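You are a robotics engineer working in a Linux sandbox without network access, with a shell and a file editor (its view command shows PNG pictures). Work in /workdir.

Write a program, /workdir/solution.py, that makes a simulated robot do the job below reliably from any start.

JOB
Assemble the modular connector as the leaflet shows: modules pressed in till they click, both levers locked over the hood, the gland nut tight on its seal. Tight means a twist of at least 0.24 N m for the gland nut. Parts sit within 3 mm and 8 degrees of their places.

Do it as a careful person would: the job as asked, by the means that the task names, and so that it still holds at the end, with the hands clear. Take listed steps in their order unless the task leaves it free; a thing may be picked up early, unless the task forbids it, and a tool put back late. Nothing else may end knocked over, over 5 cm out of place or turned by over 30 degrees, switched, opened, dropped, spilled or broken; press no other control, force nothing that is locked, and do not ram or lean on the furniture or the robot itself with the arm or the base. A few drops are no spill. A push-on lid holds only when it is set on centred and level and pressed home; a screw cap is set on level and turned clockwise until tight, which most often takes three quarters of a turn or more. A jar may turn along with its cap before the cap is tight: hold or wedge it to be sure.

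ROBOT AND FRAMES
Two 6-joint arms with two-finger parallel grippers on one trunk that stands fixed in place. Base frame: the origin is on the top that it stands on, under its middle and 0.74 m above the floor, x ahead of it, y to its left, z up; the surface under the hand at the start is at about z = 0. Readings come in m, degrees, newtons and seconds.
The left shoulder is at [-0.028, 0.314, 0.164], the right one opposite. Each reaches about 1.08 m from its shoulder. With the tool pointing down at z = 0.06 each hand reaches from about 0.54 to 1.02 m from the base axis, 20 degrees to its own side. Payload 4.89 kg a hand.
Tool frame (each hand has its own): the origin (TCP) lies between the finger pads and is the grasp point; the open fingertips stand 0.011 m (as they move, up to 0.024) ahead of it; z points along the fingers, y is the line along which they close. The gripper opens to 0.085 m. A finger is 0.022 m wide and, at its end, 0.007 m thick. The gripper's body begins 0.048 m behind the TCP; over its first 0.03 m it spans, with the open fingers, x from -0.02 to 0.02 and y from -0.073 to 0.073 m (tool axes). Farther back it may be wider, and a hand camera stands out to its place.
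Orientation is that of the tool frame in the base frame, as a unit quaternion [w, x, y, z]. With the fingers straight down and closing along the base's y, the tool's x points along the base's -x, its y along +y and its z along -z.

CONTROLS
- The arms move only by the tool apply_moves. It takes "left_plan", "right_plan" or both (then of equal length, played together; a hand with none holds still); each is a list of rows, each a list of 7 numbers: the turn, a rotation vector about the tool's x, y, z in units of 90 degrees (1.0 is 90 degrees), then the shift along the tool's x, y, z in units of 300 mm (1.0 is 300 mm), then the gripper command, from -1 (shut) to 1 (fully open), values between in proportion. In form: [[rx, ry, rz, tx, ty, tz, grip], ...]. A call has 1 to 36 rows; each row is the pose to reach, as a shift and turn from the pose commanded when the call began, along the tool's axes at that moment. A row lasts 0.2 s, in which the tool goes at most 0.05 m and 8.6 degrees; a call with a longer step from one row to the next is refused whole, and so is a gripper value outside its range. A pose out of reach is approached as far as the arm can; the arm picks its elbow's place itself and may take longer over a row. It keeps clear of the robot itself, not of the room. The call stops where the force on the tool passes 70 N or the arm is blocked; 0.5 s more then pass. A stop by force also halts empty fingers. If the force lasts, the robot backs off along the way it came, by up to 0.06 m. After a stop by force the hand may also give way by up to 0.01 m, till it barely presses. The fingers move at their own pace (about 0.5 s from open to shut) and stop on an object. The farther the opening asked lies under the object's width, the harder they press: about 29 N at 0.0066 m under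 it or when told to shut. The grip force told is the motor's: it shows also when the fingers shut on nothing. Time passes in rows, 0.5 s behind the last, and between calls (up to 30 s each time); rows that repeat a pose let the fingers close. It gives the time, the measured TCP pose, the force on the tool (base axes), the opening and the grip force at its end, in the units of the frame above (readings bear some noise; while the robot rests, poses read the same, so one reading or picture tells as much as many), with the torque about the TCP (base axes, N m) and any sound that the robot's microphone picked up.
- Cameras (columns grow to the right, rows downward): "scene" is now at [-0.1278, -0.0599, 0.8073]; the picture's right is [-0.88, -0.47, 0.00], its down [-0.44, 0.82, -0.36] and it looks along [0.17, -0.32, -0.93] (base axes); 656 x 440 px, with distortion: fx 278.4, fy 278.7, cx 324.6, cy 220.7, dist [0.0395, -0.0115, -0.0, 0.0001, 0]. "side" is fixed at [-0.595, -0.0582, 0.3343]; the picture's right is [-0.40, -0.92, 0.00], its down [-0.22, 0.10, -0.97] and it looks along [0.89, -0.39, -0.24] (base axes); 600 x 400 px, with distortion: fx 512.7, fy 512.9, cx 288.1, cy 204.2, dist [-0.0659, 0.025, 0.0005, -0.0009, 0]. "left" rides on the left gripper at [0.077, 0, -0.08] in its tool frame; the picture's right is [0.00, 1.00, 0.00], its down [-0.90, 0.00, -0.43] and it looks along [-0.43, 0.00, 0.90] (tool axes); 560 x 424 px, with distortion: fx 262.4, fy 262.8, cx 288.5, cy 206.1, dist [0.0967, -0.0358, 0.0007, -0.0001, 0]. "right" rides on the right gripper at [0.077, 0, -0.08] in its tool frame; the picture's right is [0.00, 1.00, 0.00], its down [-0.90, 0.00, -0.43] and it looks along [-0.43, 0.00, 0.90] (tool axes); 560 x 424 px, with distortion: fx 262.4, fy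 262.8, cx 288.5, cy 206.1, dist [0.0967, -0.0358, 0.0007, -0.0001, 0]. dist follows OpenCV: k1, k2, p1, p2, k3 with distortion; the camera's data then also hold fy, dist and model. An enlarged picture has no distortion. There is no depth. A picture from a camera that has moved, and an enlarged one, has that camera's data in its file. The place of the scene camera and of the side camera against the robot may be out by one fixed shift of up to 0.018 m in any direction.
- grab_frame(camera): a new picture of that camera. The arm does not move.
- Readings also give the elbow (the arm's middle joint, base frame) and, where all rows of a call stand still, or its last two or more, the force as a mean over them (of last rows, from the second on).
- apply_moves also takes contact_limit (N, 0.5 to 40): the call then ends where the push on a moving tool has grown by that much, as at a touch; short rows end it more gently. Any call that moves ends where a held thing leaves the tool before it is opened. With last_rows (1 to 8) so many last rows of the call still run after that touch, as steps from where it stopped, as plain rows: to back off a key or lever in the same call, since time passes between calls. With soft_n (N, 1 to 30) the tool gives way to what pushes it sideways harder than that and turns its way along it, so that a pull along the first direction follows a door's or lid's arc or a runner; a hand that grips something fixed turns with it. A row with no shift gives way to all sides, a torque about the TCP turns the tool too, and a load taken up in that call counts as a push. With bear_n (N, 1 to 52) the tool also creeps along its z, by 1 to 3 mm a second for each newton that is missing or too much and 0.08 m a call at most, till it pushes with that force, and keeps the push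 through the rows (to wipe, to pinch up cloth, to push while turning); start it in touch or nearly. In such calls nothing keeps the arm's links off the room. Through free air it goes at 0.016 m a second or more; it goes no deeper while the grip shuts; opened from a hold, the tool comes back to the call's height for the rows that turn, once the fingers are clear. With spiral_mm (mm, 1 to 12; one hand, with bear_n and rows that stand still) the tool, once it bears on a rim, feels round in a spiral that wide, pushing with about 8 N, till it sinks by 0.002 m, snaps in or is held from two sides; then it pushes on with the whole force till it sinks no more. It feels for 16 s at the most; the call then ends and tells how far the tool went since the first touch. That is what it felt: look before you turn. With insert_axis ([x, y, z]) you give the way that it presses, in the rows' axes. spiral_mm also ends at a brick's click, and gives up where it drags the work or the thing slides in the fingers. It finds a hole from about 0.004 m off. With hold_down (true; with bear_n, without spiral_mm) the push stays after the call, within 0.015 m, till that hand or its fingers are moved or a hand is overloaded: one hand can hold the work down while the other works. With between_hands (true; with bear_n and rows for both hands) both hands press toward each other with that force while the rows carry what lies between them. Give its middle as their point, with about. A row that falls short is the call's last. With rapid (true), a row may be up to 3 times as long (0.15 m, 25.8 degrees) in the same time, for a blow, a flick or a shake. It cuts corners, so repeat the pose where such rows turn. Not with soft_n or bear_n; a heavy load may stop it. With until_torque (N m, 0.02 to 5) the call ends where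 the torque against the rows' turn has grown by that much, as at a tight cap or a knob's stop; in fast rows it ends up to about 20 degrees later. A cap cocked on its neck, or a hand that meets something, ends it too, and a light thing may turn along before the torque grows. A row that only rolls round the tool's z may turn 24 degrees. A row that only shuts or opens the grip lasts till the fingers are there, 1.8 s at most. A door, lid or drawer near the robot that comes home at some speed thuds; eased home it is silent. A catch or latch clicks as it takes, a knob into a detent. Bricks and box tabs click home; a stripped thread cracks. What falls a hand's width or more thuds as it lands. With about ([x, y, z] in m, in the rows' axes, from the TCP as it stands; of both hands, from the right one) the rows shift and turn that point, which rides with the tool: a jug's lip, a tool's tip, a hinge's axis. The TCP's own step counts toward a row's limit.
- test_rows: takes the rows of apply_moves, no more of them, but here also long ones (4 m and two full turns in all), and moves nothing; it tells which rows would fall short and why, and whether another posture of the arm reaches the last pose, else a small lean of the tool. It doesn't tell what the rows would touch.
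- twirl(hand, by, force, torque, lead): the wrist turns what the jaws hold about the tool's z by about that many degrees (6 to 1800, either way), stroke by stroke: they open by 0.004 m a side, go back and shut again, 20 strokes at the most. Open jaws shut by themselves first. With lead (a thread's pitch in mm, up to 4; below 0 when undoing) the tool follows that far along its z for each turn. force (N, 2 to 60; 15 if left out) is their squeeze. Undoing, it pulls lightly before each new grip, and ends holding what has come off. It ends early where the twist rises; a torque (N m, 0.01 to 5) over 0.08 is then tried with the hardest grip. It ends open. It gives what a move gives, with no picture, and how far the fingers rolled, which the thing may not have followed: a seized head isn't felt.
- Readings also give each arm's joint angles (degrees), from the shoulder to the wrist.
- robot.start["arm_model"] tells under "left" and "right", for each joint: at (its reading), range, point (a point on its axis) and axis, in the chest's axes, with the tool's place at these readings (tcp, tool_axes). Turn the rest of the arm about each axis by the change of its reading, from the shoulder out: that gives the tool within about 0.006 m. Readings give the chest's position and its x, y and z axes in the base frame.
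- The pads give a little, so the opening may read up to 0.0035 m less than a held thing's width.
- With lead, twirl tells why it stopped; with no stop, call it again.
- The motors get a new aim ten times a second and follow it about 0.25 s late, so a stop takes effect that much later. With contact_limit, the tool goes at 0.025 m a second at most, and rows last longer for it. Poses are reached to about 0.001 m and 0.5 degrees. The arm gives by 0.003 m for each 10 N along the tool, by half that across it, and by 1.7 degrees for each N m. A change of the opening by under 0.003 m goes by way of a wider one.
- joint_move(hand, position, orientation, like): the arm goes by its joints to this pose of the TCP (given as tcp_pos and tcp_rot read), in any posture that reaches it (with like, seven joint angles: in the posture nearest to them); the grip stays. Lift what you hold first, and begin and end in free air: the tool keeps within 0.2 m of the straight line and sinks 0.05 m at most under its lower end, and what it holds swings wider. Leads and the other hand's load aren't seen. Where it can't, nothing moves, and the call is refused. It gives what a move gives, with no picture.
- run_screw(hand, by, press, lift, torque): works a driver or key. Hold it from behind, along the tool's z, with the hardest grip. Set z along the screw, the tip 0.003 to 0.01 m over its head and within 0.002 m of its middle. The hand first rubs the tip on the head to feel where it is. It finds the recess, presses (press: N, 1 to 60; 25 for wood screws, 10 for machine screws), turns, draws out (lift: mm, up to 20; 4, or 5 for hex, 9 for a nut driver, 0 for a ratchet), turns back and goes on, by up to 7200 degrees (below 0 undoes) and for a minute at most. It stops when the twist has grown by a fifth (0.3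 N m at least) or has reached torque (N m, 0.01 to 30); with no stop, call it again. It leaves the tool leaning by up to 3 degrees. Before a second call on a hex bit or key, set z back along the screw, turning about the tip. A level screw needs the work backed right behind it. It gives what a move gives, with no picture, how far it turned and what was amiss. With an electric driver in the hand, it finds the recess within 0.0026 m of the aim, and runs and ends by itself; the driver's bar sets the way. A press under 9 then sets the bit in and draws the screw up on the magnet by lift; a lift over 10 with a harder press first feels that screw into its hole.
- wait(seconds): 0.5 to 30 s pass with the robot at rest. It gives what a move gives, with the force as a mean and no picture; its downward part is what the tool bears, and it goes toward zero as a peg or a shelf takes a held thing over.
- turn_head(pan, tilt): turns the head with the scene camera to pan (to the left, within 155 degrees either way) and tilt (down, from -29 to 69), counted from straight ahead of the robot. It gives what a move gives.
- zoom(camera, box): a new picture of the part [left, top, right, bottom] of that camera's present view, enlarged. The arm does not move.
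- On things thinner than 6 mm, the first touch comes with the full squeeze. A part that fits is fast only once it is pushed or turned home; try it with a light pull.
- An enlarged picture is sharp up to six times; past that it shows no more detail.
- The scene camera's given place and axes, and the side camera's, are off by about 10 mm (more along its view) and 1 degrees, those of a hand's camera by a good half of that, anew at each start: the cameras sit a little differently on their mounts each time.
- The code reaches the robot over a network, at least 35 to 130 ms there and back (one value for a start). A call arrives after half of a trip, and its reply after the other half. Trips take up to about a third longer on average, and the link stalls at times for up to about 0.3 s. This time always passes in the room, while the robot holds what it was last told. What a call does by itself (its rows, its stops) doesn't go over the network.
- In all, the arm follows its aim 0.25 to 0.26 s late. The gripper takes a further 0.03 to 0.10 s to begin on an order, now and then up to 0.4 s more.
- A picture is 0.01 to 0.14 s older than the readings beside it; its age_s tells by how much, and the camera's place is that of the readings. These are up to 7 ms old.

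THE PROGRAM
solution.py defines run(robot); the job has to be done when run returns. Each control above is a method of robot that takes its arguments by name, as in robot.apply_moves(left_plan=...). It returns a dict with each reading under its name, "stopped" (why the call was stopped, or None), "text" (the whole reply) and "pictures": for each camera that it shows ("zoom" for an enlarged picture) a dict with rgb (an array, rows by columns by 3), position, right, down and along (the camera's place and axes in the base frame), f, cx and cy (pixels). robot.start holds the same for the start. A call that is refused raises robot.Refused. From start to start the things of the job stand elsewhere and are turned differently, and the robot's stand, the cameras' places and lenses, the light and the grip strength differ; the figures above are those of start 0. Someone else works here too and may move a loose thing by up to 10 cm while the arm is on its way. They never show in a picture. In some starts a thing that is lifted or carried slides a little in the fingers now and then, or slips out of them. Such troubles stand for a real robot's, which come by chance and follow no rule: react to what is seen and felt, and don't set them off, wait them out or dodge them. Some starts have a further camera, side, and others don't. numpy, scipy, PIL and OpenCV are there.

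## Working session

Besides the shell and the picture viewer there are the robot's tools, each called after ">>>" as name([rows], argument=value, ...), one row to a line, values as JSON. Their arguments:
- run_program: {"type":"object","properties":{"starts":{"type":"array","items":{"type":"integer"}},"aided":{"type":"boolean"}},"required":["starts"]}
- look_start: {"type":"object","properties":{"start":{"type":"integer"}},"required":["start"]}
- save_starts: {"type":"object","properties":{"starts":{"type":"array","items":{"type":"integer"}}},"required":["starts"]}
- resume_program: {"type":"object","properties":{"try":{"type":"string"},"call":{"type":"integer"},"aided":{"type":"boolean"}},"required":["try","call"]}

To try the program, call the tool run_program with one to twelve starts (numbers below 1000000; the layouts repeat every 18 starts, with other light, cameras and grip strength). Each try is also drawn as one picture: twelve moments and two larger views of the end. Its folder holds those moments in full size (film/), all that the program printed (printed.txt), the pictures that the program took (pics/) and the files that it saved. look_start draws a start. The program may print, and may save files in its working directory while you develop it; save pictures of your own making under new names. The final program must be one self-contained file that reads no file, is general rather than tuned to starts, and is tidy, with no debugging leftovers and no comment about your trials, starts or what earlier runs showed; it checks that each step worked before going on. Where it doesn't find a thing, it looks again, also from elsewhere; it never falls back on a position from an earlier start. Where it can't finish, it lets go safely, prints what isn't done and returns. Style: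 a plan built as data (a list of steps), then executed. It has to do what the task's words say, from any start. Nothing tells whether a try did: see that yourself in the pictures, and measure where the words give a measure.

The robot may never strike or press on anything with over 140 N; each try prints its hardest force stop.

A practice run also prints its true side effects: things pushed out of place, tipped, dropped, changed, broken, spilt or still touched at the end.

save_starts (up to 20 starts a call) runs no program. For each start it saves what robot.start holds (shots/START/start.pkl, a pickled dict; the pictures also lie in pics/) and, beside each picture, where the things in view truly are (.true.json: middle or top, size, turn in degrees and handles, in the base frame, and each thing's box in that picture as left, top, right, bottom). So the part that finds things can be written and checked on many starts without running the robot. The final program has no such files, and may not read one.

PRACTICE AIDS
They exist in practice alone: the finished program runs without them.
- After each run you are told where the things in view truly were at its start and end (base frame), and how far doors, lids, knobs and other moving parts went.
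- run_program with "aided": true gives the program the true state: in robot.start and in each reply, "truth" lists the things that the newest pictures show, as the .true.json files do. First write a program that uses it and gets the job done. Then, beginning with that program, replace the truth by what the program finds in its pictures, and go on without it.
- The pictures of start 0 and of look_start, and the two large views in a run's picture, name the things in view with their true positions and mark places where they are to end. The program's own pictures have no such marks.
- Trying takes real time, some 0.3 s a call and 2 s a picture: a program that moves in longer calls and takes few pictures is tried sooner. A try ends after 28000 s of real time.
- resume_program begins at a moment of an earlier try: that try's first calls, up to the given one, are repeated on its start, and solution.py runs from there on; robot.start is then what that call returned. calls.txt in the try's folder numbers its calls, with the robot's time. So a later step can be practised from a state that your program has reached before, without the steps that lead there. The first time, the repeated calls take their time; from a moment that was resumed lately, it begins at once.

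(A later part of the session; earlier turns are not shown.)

```bash
cd /workdir && ls . src dev tmp && wc -l src/* dev/* && cat src/00_head.py src/10_space.py
```

```text
.:
dev
pics
runs
shots
solution.py
src
start0
tmp

dev:
basic.py
collect.py
dev.py
e1.py
e2.py
e3.py
e4.py
e5.py
e5b.py
e6.py
meas.py
t1.py

src:
00_head.py
10_space.py
20_things.py
30_arm.py
40_vision.py
50_looking.py
60_handling.py
70_steps.py
90_run.py

tmp:
a.jpg
all.sh
b.jpg
col.py
d1.py
d2.py
d3.py
kin0.py
lay.py
leaf.jpg
lib.py
m1.py
m1.txt
m2.py
m2.txt
m3.py
m4.py
m5.py
mock.py
mont.py
ov.py
scene_0.jpg
scene_1.jpg
side_0.jpg
side_1.jpg
tr.py
   89 src/00_head.py
  176 src/10_space.py
  155 src/20_things.py
  248 src/30_arm.py
  234 src/40_vision.py
  107 src/50_looking.py
  186 src/60_handling.py
  164 src/70_steps.py
   54 src/90_run.py
   70 dev/basic.py
   21 dev/collect.py
   30 dev/dev.py
   18 dev/e1.py
   32 dev/e2.py
   24 dev/e3.py
   26 dev/e4.py
   35 dev/e5.py
   18 dev/e5b.py
   25 dev/e6.py
   69 dev/meas.py
   46 dev/t1.py
 1827 total
"""Assemble the modular connector: four modules, hood, two levers, gland seal, gland nut.

Lengths are in metres unless a table says mm, angles in degrees, poses are 4x4 matrices.
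"""
import itertools
from dataclasses import dataclass, field

import cv2
import numpy as np
from scipy import ndimage
from scipy.optimize import least_squares
from scipy.sparse.csgraph import dijkstra
from scipy.spatial import ConvexHull
from scipy.spatial.transform import Rotation

MM = 0.001
X, Y, Z = np.eye(3)


class Setback(Exception):
    """A step did not work out; it may be tried again."""


# ---------------------------------------------------------------- poses

def shift(x=0.0, y=0.0, z=0.0):
    offset = np.stack(np.broadcast_arrays(x, y, z), -1)
    pose = np.tile(np.eye(4), offset.shape[:-1] + (1, 1))
    pose[..., :3, 3] = offset
    return pose


def turn(axis, degrees=1.0):
    vector = np.radians(np.asarray(degrees, float)[..., None] * axis)
    pose = np.tile(np.eye(4), vector.shape[:-1] + (1, 1))
    pose[..., :3, :3] = Rotation.from_rotvec(vector.reshape(-1, 3)).as_matrix().reshape(vector.shape + (3,))
    return pose


def nudge(step):
    """The pose of a small step: three shifts in mm and a rotation vector in degrees."""
    step = np.asarray(step, float)
    pose = turn(step[..., 3:])
    pose[..., :3, 3] = step[..., :3] * MM
    return pose


def inv(pose):
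    return np.linalg.inv(pose)


def carry(pose, points):
    """Points of a frame, expressed in the frame that its pose is given in."""
    return points @ np.swapaxes(pose[..., :3, :3], -1, -2) + pose[..., None, :3, 3]


def norm(vectors):
    return np.linalg.norm(vectors, axis=-1)


def unit(vectors):
    return vectors / np.maximum(norm(vectors), 1e-12)[..., None]


def rotvec(pose):
    return np.degrees(Rotation.from_matrix(pose[..., :3, :3]).as_rotvec())


def gap(a, b):
    """Distance and angle between two poses."""
    step = inv(a) @ b
    return norm(step[..., :3, 3]), norm(rotvec(step))


def blend(a, b, share):
    """Poses on the straight way from a to b."""
    step = inv(a) @ b
    return a @ nudge(np.multiply.outer(share, np.r_[step[:3, 3] / MM, rotvec(step)]))


def tilt_of(pose):
    return np.degrees(np.arccos(np.clip(pose[..., 2, 2], -1, 1)))


def yaw_of(pose):
    return np.degrees(np.arctan2(pose[..., 1, 0], pose[..., 0, 0]))


DOWN = turn(Y, 180)


# ---------------------------------------------------------------- solids and the robot's shape

AMPLE = 0.05
BEVELS = unit(np.array([d for d in itertools.product((-1, 0, 1), repeat=3) if any(d)]))


@dataclass
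class Solid:
    """A convex body: its corners, and planes around it as outward normal and offset."""
    corners: np.ndarray
    planes: np.ndarray

    def at(self, pose, pad=0.0):
        return Solid(carry(pose, self.corners), self.planes @ inv(pose) - [0, 0, 0, pad])

    def distance(self, points):
        return (self.planes[:, :3] @ points.T + self.planes[:, 3:]).max(0)

    def hides(self, points, eye):
        """Whether the solid stands between each point and the eye."""
        over = points @ self.planes[:, :3].T + self.planes[:, 3] + 0.3 * MM
        rate = (eye - points) @ self.planes[:, :3].T + 1e-12
        cross = -over / rate
        return np.where(rate < 0, cross, 0).max(-1).clip(0) < np.where(rate > 0, cross, 1).min(-1).clip(None, 1)


def solid(*outlines):
    corners = np.vstack(outlines)
    normals = np.unique(np.vstack([ConvexHull(corners).equations[:, :3], BEVELS]).round(5), axis=0)
    return Solid(corners, np.c_[normals, -(corners @ normals.T).max(0)])


def slab(x0, x1, y0, y1, *heights):
    """The corners of a rectangle at each height, given in mm."""
    return np.array([(x, y, z) for z in heights for x, y in ((x0, y0), (x1, y0), (x1, y1), (x0, y1))]) * MM


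def ring(radius, *heights, sides=24):
    """The corners of a regular polygon at each height, given in mm."""
    angles = (np.arange(sides) + 0.5) * 2 * np.pi / sides
    return np.array([(radius * np.cos(a), radius * np.sin(a), z) for z in heights for a in angles]) * MM


def beads(start, end, radius, count):
    """Spheres in a row, given in mm: one line of x, y, z, radius for each."""
    return np.c_[np.linspace(start, end, count), np.full(count, radius)] * MM


def clearance(solids, centres, radii=0.0):
    """The least distance from a set of spheres to any of the solids, up to AMPLE."""
    points = centres.reshape(-1, 3)
    x, y, z = points.T.copy()
    sizes = np.broadcast_to(radii, centres.shape[:-1]).ravel()
    distances = sizes + AMPLE
    for body in solids:
        low, high = body.corners.min(0), body.corners.max(0)
        outside = np.max([low[0] - x, x - high[0], low[1] - y, y - high[1], low[2] - z, z - high[2]], 0)
        near = np.flatnonzero(outside < distances + 0.01)
        distances[near] = np.minimum(distances[near], body.distance(points[near]))
    return (distances - sizes).reshape(centres.shape[:-1]).min(-1)


def joined(groups):
    """Several groups of spheres, each as centres and radii, as one."""
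    return np.concatenate([c for c, _ in groups], -2), np.concatenate([r for _, r in groups])


def spacing(centres, radii, other_centres, other_radii):
    """The least distance between two sets of spheres."""
    def lifted(points, order):
        columns = [(points ** 2).sum(-1, keepdims=True), np.ones_like(points[..., :1])][::order]
        return np.concatenate([points * (1 if order > 0 else -2), *columns], -1, dtype=np.float32)

    distances = np.sqrt(abs(lifted(centres, 1) @ np.swapaxes(lifted(other_centres, -1), -1, -2)))
    distances -= np.add.outer(radii, other_radii, dtype=np.float32)
    return distances.min((-1, -2))


MAST = [solid(ring(48, 0, 85)),
        solid(slab(-112, 79, -27, 27, 80, 116)),
        solid(ring(19, 100), ring(19, 850) - 0.153 * X),
        solid(ring(100, 780, 950) - 0.15 * X)]

UPPER_ARM, FOREARM, WRIST_OFFSET, WRIST_LINK, TOOL_LENGTH = 0.425, 0.392, 0.134, 0.1, 0.242
LINK_SPHERES = [
    np.vstack([beads([0, 0, -150], [0, 0, -120], 76, 2), beads([0, 0, -80], [0, 0, 20], 64, 4),
               beads([0, 45, 0], [0, 160, 0], 63, 4)]),
    np.vstack([beads([0, 138, 50], [0, 138, 375], 60, 2), beads([0, 138, 100], [0, 138, 325], 48, 6),
               beads([0, 160, 425], [0, 10, 425], 63, 5)]),
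    np.vstack([beads([0, 7, 55], [0, 7, 55], 50, 1), beads([0, 7, 105], [0, 7, 350], 42, 7)]),
    np.vstack([beads([0, -150, 0], [0, 20, 0], 44, 6), beads([-22, 0, 0], [60, 0, 0], 44, 3)]),
    np.vstack([beads([0, 0, -262], [0, 0, -112], 43, 6), beads([0, 0, -100], [0, 0, -100], 40, 1),
               beads([80, -12, -90], [80, 12, -90], 22, 2), beads([55, 0, -108], [55, 0, -108], 12, 1),
               beads([-45, 0, -108], [-45, 0, -82], 20, 2)]),
]


def fingertip(width):
    """How far the fingertips stand ahead of the TCP at an opening."""
    return np.sqrt(0.0572 ** 2 - (width / 2 - 0.006) ** 2) - 0.0332


def finger_spheres(width):
    """Both fingers with their linkage, in the tool's frame."""
    finger = np.vstack(
        [beads([-10, y, -1], [10, y, -1], 1, 3) for y in (1, 6.5)]
        + [beads([-7.5, 4, z], [7.5, 4, z], 4.5, 2) for z in (-10, -19)]
        + [beads([-7, y, z], [7, y, z], 8, 2) for y, z in ((7, -29), (14, -39), (24, -50))]
        + [beads([-12, 7, -47], [12, 7, -47], 8, 2)])
    finger += [0, width / 2, fingertip(width), 0]
    knuckles = beads([-12, 20, -70], [12, 20, -70], 10, 2), beads([0, 56, -74], [0, 56, -74], 16, 1)
    finger = np.vstack([finger, *knuckles])
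    return np.vstack([finger, finger * [1, -1, 1, 1]])


class Chain:
    """Kinematics of one arm, elbow up.

    A stance is the swing of the shoulder, the reach and the height of the wrist, and the
    pitch, roll and spin of the tool. A straight line between stances is a smooth move.
    """

    def __init__(self, model, chest):
        self.base = np.add(chest, model["point"][0])
        self.side = np.sign(model["axis"][0][2])
        self.mirror = np.diag([1, self.side, 1, 1])
        self.root = shift(*self.base) @ self.mirror

    def stance(self, pose):
        wrist = inv(self.root) @ pose @ self.mirror @ shift(z=-TOOL_LENGTH)
        x, y, height = np.moveaxis(wrist[..., :3, 3], -1, 0)
        reach = np.sqrt(np.maximum(x ** 2 + y ** 2 - WRIST_OFFSET ** 2, 0))
        swing = (np.degrees(np.arctan2(y, x) - np.arctan2(WRIST_OFFSET, reach)) + 180) % 360 - 180
        wrist = turn(Z, -swing) @ wrist
        pitch = np.degrees(np.arctan2(-wrist[..., 0, 2], -wrist[..., 2, 2]))
        roll = np.degrees(np.arcsin(np.clip(wrist[..., 1, 2], -1, 1)))
        spin = yaw_of(DOWN @ turn(X, -roll) @ turn(Y, -pitch) @ wrist)
        return np.stack([swing, reach, height, pitch, roll, spin], -1)

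    @staticmethod
    def bends(stance):
        """The angles of the shoulder and the elbow."""
        pitch = np.radians(stance[..., 3])
        out, up = stance[..., 1] - WRIST_LINK * np.cos(pitch), stance[..., 2] + WRIST_LINK * np.sin(pitch)
        cosine = (out ** 2 + up ** 2 - UPPER_ARM ** 2 - FOREARM ** 2) / (2 * UPPER_ARM * FOREARM)
        elbow = np.arccos(np.clip(cosine, -1, 1))
        shoulder = np.arctan2(out, up) - np.arctan2(FOREARM * np.sin(elbow), UPPER_ARM + FOREARM * np.cos(elbow))
        return np.degrees(shoulder), np.degrees(elbow)

    def within_range(self, stance):
        """Inside the joints' limits and away from singular postures."""
        swing, reach, _, pitch, roll, spin = np.moveaxis(stance, -1, 0)
        shoulder, elbow = self.bends(stance)
        return ((abs(swing) < 166) & (reach > 0.1) & (abs(shoulder) < 88) & (elbow > 18) & (elbow < 158)
                & (abs(pitch) < 95) & (abs(roll) < 66) & (abs(spin) < 171))

    def frames(self, stance):
        """Poses of the shoulder, upper arm, forearm, wrist and tool."""
        swing, _, _, pitch, roll, spin = np.moveaxis(stance, -1, 0)
        lift, elbow = self.bends(stance)
        shoulder = self.root @ turn(Z, swing)
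        upper = shoulder @ turn(Y, lift)
        fore = upper @ shift(z=UPPER_ARM) @ turn(Y, elbow)
        wrist = fore @ shift(0, WRIST_OFFSET, FOREARM) @ turn(Y, pitch - lift - elbow)
        tool = wrist @ shift(x=WRIST_LINK) @ turn(X, roll) @ DOWN @ turn(Z, spin) @ shift(z=TOOL_LENGTH)
        return shoulder, upper, fore, wrist, tool @ self.mirror

    def pose(self, stance):
        return self.frames(stance)[-1]

    def links(self, stance):
        """Centres and radii of the spheres of each link."""
        return [(carry(frame, spheres[:, :3]), spheres[:, 3])
                for frame, spheres in zip(self.frames(stance), LINK_SPHERES)]
```

```bash
cd /workdir && cat src/20_things.py src/30_arm.py
```

```text
# ---------------------------------------------------------------- the things of the job

@dataclass
class Grip:
    """Two opposite faces to pinch: the turn that brings y across them, their distance and height."""
    yaw: float
    width: float
    height: float
    depth: float

    def hold(self, lean=0.0, depth=None):
        """The tool's pose in the part's frame, with the fingertips that deep past the pinch point."""
        depth = self.depth if depth is None else depth
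        return (shift(z=self.height) @ turn(Z, self.yaw) @ turn(Y, lean) @ DOWN
                @ shift(z=depth - fingertip(self.width)))


class Edges:
    """Points along the edges of convex solids and flat marks, each with the two faces that meet there."""

    def __init__(self, solids, marks, interval, bevel=0.0):
        lines = []
        for corners in solids:
            hull = ConvexHull(corners)
            for face, (triangle, neighbours) in enumerate(zip(hull.simplices, hull.neighbors)):
                lines += [(*corners[np.delete(triangle, k)], *hull.equations[[face, other], :3])
                          for k, other in enumerate(neighbours)
                          if other > face and hull.equations[face, :3] @ hull.equations[other, :3] < 0.999]
        for mark in marks:
            normal = unit(np.cross(mark[1] - mark[0], mark[2] - mark[1]))
            lines += [(a, b, normal, normal) for a, b in zip(mark, np.roll(mark, -1, 0))]
        samples = []
        for a, b, left, right in lines:
            count = max(1, round(norm(b - a) / interval))
            samples += [(a + (b - a) * (k + 0.7) / (count + 0.4), unit(b - a), left, right) for k in range(count)]
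        points, self.along, self.left, self.right = np.swapaxes(samples, 0, 1)
        cosine = (self.left * self.right).sum(1)
        self.marked, self.sharp = cosine > 0.9999, cosine < 0.7
        self.bevel = np.where(self.marked, 0, bevel)[:, None]
        self.points = points - self.bevel * (self.left + self.right) / (1 + cosine[:, None]).clip(0.5)

    def seen_from(self, eye):
        """The points, the way outward from each, and which are on the outline or on a crease in sight."""
        sight = eye - self.points
        left, right = (sight * self.left).sum(-1) > 0, (sight * self.right).sum(-1) > 0
        outward, middle = unit(np.cross(sight, self.along)), unit(self.left + self.right)
        outward *= np.sign((outward * middle).sum(-1, keepdims=True))
        points = self.points + self.bevel * np.where((left != right)[..., None], outward, middle)
        return points, outward, left != right, left & right & (self.sharp | self.marked)


@dataclass
class Shape:
    """A thing as it stands upright, with the origin under its middle."""
    solids: list
    marks: list = field(default_factory=list)     # flat outlines that show on it
    clutter: list = field(default_factory=list)   # room taken by details that are not modelled
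    twins: np.ndarray = field(default_factory=lambda: shift()[None])   # turns that leave it the same
    rests: tuple = (shift(),)                     # the ways in which it can lie
    grips: tuple = ()                             # the first one serves to fit it
    core: np.ndarray = None                       # points that show its colour; all through it if not given
    label: np.ndarray = ()                        # points on its yellow label
    bevel: float = 0.0

    def __post_init__(self):
        self.corners = np.vstack([body.corners for body in self.solids + self.clutter])
        self.centre = (self.corners.min(0) + self.corners.max(0)) / 2
        self.radius = norm(self.corners - self.centre).max()
        self.step = float(np.clip(self.radius / 14, 0.003, 0.012))
        outlines = [body.corners for body in self.solids]
        self.edges = Edges(outlines, self.marks, self.radius / 14, self.bevel)
        self.hull_edges = Edges([np.vstack(outlines)], [], self.radius / 3)
        if self.core is None:
            shares = np.random.default_rng(0).dirichlet(np.full(len(outlines[0]), 1.5 / len(outlines[0])), 30)
            self.core = 0.9 * shares @ outlines[0] + 0.1 * outlines[0].mean(0)

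    def laid(self, pose):
        """The pose moved up or down so that the thing touches the table."""
        return shift(z=-carry(pose, self.corners)[..., 2].min(-1)) @ pose


HALF_TURNS = turn(Z, [0, 180])
TUMBLES = shift(), turn(Y, 90), turn(X, 90), turn(Y, 180)

HOUSING = Shape(
    solids=[solid(slab(-94.6, 94.6, -59.5, 59.5, 0, 9.2))],
    marks=[slab(-73, -27.3, -52.6, -37.3, 10.2), slab(-47, 47, -21.5, 21.5, 39.6)],
    clutter=[solid(slab(-77, 77, -29, 29, 10, 30)), solid(slab(-42, 42, -17.5, 17.5, 10, 47))]
    + [solid(slab(25, 72, 25, 29, 30), slab(48, 60, 25, 29, 54)).at(shift(y=y) @ half)
       for half, y in zip(HALF_TURNS[[0, 0, 1, 1]], (0, -0.054, 0, 0.054))],
    label=slab(-66, -34, -48, -42, 10))
LEAFLET = Shape(
    solids=[solid(slab(-210, 210, -96.5, -93, 0), slab(-210, 210, 93, 96.5, 265))],
    clutter=[solid(slab(-210, 210, -93, 96.5, 0), slab(-210, 210, 93, 96.5, 260))])
BOARD = Shape(
    solids=[solid(slab(-88, 88, -34, 34, 0, 8))],
    clutter=[solid(slab(-80, 80, -14, 14, 8, 18))],
    twins=HALF_TURNS)
MODULE = Shape(
    solids=[solid(slab(-7.3, 7.3, -15, 15, 0, 42))],
    twins=HALF_TURNS, rests=TUMBLES[:3], bevel=0.001,
    grips=(Grip(0, 0.030, 0.027, -0.002), Grip(90, 0.0146, 0.027, -0.002)))
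HOOD = Shape(
    solids=[solid(slab(-47, 47, -21.5, 21.5, 0, 36), slab(-33, 33, -19.5, 19.5, 56)),
            solid(ring(17.3, 56, 60, sides=6)), solid(ring(12.3, 60, 74))],
    marks=[ring(9, 74)],
    clutter=[solid(slab(x - 3, x + 3, -27.5, 27.5, 7, 13)) for x in (-29, 29)],
    twins=HALF_TURNS, rests=(shift(), turn(X, 97)),
    grips=(Grip(0, 0.043, 0.030, 0.008), Grip(90, 0.0246, 0.067, 0.005)))
SEAL = Shape(
    solids=[solid(ring(8, 0, 21))],
    marks=[ring(4.9, 21), ring(4.9, 0)[::-1]],
    twins=np.concatenate([end @ turn(Z, np.arange(0, 360, 15)) for end in (shift(), shift(z=0.021) @ DOWN)]),
    rests=TUMBLES[:2],
    grips=(Grip(0, 0.016, 0.014, 0.002),))
NUT = Shape(
    solids=[solid(ring(17.3, 0, 14, sides=6)), solid(ring(14.6, 14, 22.6))],
    marks=[ring(6.4, 22.6), ring(12.5, 0)[::-1]],
    core=np.vstack([ring(9, 22.6, sides=8), ring(12.5, 22.6, sides=12)]),
    twins=turn(Z, np.arange(0, 360, 60)), rests=(shift(), turn(Y, 90), turn(Y, 180)),
    grips=(Grip(90, 0.030, 0.009, 0.005),))


@dataclass(eq=False)
class Thing:
    name: str
    shape: Shape
    colour: str
    seats: np.ndarray = None    # its possible poses in the housing's frame
    aside: float = 0.0          # how far off its middle it is held, to spare its neighbour
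    pose: np.ndarray = None
    doubt: float = 0.0          # how far the pose may be out
    fitted: np.ndarray = None   # its pose in the housing's frame, once it is in

    @property
    def centre(self):
        return carry(self.pose, self.shape.centre[None])[0]

    def solids(self):
        return [body.at(self.pose, self.doubt) for body in self.shape.solids + self.shape.clutter]


def things_of_the_job():
    """The slots a to d run from the labelled end of the housing, as the leaflet shows."""
    slots = {"grey": -0.027, "orange": -0.009, "green": 0.009, "blue": 0.027}
    modules = [Thing(colour + " module", MODULE, colour, shift(x, 0, 0.024)[None], aside=0.004)
               for colour, x in slots.items()]
    all_round = turn(Z, np.arange(0, 360, 30))
    things = [Thing("leaflet", LEAFLET, "grey"), Thing("housing", HOUSING, "grey"), Thing("board", BOARD, "grey"),
              Thing("hood", HOOD, "grey", shift(z=0.040)[None]), *modules[::-1],
              Thing("seal", SEAL, "red", shift(z=0.101) @ all_round),
              Thing("nut", NUT, "grey", shift(z=0.107) @ all_round)]
    return {thing.name: thing for thing in things}


# ---------------------------------------------------------------- moving an arm

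OPEN = 0.085
CRUISE = 0.085      # on its way, nothing of the hand or its load comes lower than this
LEEWAY = 0.012      # spare room kept on the way
PARKED = np.array([-160, 0.40, 0.42, 0, 0, 0])
EFFORT = np.array([0.008, 1, 1, 0.005, 0.005, 0.003])     # weighs the parts of a stance against each other


def way_in(goal):
    """Poses from a hover down to the goal: half along the tool at first, straight down at last."""
    slant = Z - goal[..., :3, 2]
    slant = slant / np.maximum(slant[..., 2:], 0.5)
    rise = np.multiply.outer(np.clip(CRUISE + 0.05 - goal[..., 2, 3], 0.05, CRUISE), [1, 0.7, 0.4, 0.2, 0])
    offset = (rise - rise[..., 3:4]).clip(0)[..., None] * slant[..., None, :]
    return shift(offset[..., 0], offset[..., 1], rise) @ goal[..., None, :, :]


def eased(rows):
    """Shares of a move that takes so many rows at full speed, starting and ending gently."""
    steps = np.array([0.3, 0.65] * int(rows > 2) + [1] * int(np.ceil(rows) - 1) + [0.65, 0.3, 0.08, 0.01])
    return np.cumsum(steps) / steps.sum()


class Arm:
    def __init__(self, cell, name):
        self.cell, self.name = cell, name
        self.chain = Chain(cell.readings["arm_model"][name], cell.readings["chest position"])
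        self.camera = Camera(name, cell.readings["pictures"][name])
        self.aim, self.aim_variance = self.pose, 4.0
        self.opening = min(self.width, OPEN)
        self.load, self.hold = None, None

    def reading(self, what):
        return self.cell.readings[f"{self.name}_{what}"]

    @property
    def pose(self):
        w, x, y, z = self.reading("tcp_rot")
        pose = shift(*self.reading("tcp_pos"))
        pose[:3, :3] = Rotation.from_quat([x, y, z, w]).as_matrix()
        return pose

    @property
    def stance(self):
        return self.chain.stance(self.pose)

    @property
    def width(self):
        return self.reading("grip_width")

    @property
    def force(self):
        return np.array(self.reading("contact_force"))

    @property
    def other(self):
        return next(arm for arm in self.cell.arms if arm is not self)

    # -- free space

    def room(self, stances, width, ignore=(), travelling=False):
        """The spare room around the arm in each stance; below zero the stance is ruled out."""
        stances = np.asarray(stances, float)
        valid = self.chain.within_range(stances)
        spare = np.full(valid.shape, -1.0)
        if not valid.any():
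            return spare
        hand = finger_spheres(width)
        if travelling and self.load:
            corners = carry(inv(self.hold), self.load.shape.corners[:16])
            hand = np.vstack([hand, np.c_[corners, np.full(len(corners), 0.002)]])
        links = self.chain.links(stances[valid]) + [(carry(self.chain.pose(stances[valid]), hand[:, :3]), hand[:, 3])]
        centres, radii = joined(links)
        moving = len(LINK_SPHERES[0])
        other = joined(self.other.chain.links(self.other.stance if travelling else PARKED))
        lowest = (centres[..., 2] - radii * 1.2)[..., moving:].min(-1)
        margins = [clearance(MAST, centres[:, moving:], radii[moving:]) - 0.007,
                   clearance(self.cell.solids(ignore), centres[:, 6:], radii[6:] + (radii[6:] * 0.2).clip(0, 0.004)),
                   spacing(centres, radii, *other) - 0.014,
                   spacing(*joined(links[3:]), *joined(links[:2])) - 0.014,
                   spacing(links[4][0][:, 4:], links[4][1][4:], *links[2]) - 0.014,
                   lowest - CRUISE + 0.02 if travelling else np.where(lowest > 0.0015, 1, -1)]
        spare[valid] = np.min(margins, 0)
        return spare

    def room_for(self, goals, width, ignore=()):
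        """The spare room on the way in to each goal."""
        spare = self.room(self.chain.stance(goals), width, ignore)
        hopeful = spare > 0
        if hopeful.any():
            spare[hopeful] = self.room_along(way_in(goals[hopeful]), width, ignore)
        return spare

    def room_along(self, poses, width, ignore=()):
        stances = self.chain.stance(poses)
        smooth = abs(np.diff(stances, axis=-2)).max((-1, -2)) < 45
        return np.where(smooth, self.room(stances, width, ignore).min(-1), -1)

    def effort(self, goals):
        return 0.2 * norm((self.chain.stance(goals) - self.stance) * EFFORT)

    def route(self, goal):
        """Stances that lead through free space to a goal stance, or None."""
        ends = np.array([self.stance, goal])
        slack = self.room(ends, self.width, travelling=True).clip(None, LEEWAY) - 0.002
        places = self.chain.pose(ends)[:, :3, 3]

        def passable(a, b):
            stances = np.linspace(a, b, int(self.rows_between(a, b) * 3) + 2)
            away = norm(self.chain.pose(stances)[:, None, :3, 3] - places)
            wanted = (np.where(away < 0.03, slack, slack.clip(-0.02)) + 0.08 * away).min(-1).clip(None, LEEWAY)
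            return (self.room(stances, self.width, travelling=True) >= wanted).all()

        if passable(*ends):
            return ends
        trees = [[ends[0]]], [[ends[1]]]
        for stance in self.stopovers(ends):
            reached = []
            for tree in trees:
                nearest = sorted(tree, key=lambda branch: norm((branch[-1] - stance) * EFFORT))[:2]
                branch = next((branch for branch in nearest if passable(branch[-1], stance)), None)
                if branch:
                    tree.append(branch + [stance])
                    reached.append(branch)
            if len(reached) == 2:
                way, rest = [ends[0]], reached[0][1:] + [stance] + reached[1][::-1]
                while rest:
                    far = next(k for k in reversed(range(len(rest))) if k == 0 or passable(way[-1], rest[k]))
                    way, rest = way + [rest[far]], rest[far + 1:]
                return np.array(way)
        return None

    def stopovers(self, ends):
        """Free stances to try between two others: above them at first, then ever farther afield."""
        dice, count = np.random.default_rng(0), 200
        above = [np.minimum(ends * [1, 1, 1, lean, lean, 1] + [0, 0, lift, 0, 0, 0], [180, reach, 0.5, 90, 90, 180])
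                 for lift, lean, reach in ((0.05, 1, 0.8), (0.05, 0, 0.4), (0.25, 0, 0.65))]
        shares = dice.uniform(-0.5, 1.5, (count, 1)).clip(0, 1)
        scatter = dice.normal(0, [25, 0.2, 0.2, 20, 20, 60], (count, 6)) * np.linspace(0.3, 1, count)[:, None]
        scatter[:, 2] = abs(scatter[:, 2])
        stances = np.vstack([*above, ends[0] + shares * (ends[1] - ends[0]) + scatter])
        return stances[self.room(stances, self.width, travelling=True) > LEEWAY][:70]

    def rows_between(self, a, b):
        poses = self.chain.pose(np.linspace(a, b, 21))
        distance, angle = gap(poses[:-1], poses[1:])
        return 20 * max(distance.max() / 0.045, angle.max() / 8.2)

    def poses_to(self, goal):
        """One pose for each row of the way to a goal pose, or None."""
        stances = self.route(self.chain.stance(goal))
        if stances is None:
            return None
        stances[0] = self.chain.stance(self.aim)
        return self.chain.pose(np.vstack([a + np.outer(eased(self.rows_between(a, b)), b - a)
                                          for a, b in zip(stances, stances[1:])]))

    def can_follow(self, poses, width):
        """Whether there is a way to the first pose, and the robot agrees to it and to the rest."""
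        way = self.poses_to(poses[0])
        if way is None:
            return False
        way = way[np.linspace(0, len(way) - 1, min(len(way), 36 - len(poses))).astype(int)]
        rows = self.rows(np.concatenate([way, poses]), width)
        for last, row in zip(rows, rows[1:]):
            longer = row[:3] - 4 * unit(row[:3])
            if norm(longer - last[:3]) < norm(row[:3] - last[:3]):
                row[:3] = longer
        return "fall short" not in self.cell.robot.test_rows(**{self.name + "_plan": rows.tolist()})["text"]

    # -- moves

    def rows(self, poses, opening):
        steps = inv(self.aim) @ poses
        return np.c_[rotvec(steps) / 90, steps[:, :3, 3] / 0.3, np.full(len(steps), 2 * opening / OPEN - 1)]

    def play(self, poses, **options):
        """Go through the poses, one a row. Returns why the move was stopped, if it was."""
        poses = np.asarray(poses)
        while len(poses):
            count = min([36, *np.flatnonzero(gap(self.aim, poses)[1] > 165)])
            batch, poses = poses[:count], poses[count:]
            rows = self.rows(batch, self.opening).tolist()
            stopped = self.cell.call("apply_moves", **{self.name + "_plan": rows}, **options)["stopped"]
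            distance, angle = gap(batch[-1], self.pose)
            strayed = distance > 0.012 or angle > 4
            self.track(batch[-1], restart=bool(stopped) or strayed or "bear_n" in options)
            self.check_grip()
            if stopped and not options:
                raise Setback(f"the {self.name} arm was stopped: {stopped}")
            if stopped:
                return stopped
            if strayed and "bear_n" not in options:
                raise Setback(f"the {self.name} arm fell short")
        return None

    def track(self, goal, restart):
        """Rows count from the commanded pose, which is not reported; it is filtered from the readings."""
        moved = gap(self.aim, goal)[0]
        if restart:
            self.aim, self.aim_variance = self.pose, 4.0
        elif moved > 1e-5 and norm(self.force) < 4:
            variance = self.aim_variance + (3 * moved) ** 2
            gain = variance / (variance + 0.25)
            self.aim, self.aim_variance = blend(goal, self.pose, gain), variance * (1 - gain)
        else:
            self.aim = goal

    def check_grip(self):
        if self.load and self.width < min(grip.width for grip in self.load.shape.grips) - 0.008:
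            lost, self.load = self.load, None
            raise Setback(f"the {lost.name} slipped out of the fingers")

    def glide(self, *goals, pace=0.03, **options):
        """Go in straight lines through the goals."""
        poses = []
        for a, b in zip((self.aim, *goals), goals):
            distance, angle = gap(a, b)
            poses += list(blend(a, b, eased(max(distance / pace, angle / 8))))
        return self.play(poses, **options)

    def travel(self, goal):
        poses = self.poses_to(goal)
        if poses is None:
            raise Setback(f"the {self.name} arm has no free way")
        self.play(poses)

    def set_opening(self, opening):
        if abs(opening - self.opening) > 0.001:
            self.opening = opening
            self.play([self.aim] * 2)

    def bear(self, force, rows, **options):
        return self.play([self.aim] * rows, bear_n=force, **options)

    def release(self, margin=0.012):
        self.load = None
        self.set_opening(min(self.width + margin, OPEN))

    def rise(self):
        self.glide(*way_in(self.aim)[[3, 0]])

    def park(self):
        if norm((self.stance - PARKED) * EFFORT) > 0.02:
            self.travel(self.chain.pose(PARKED))
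```

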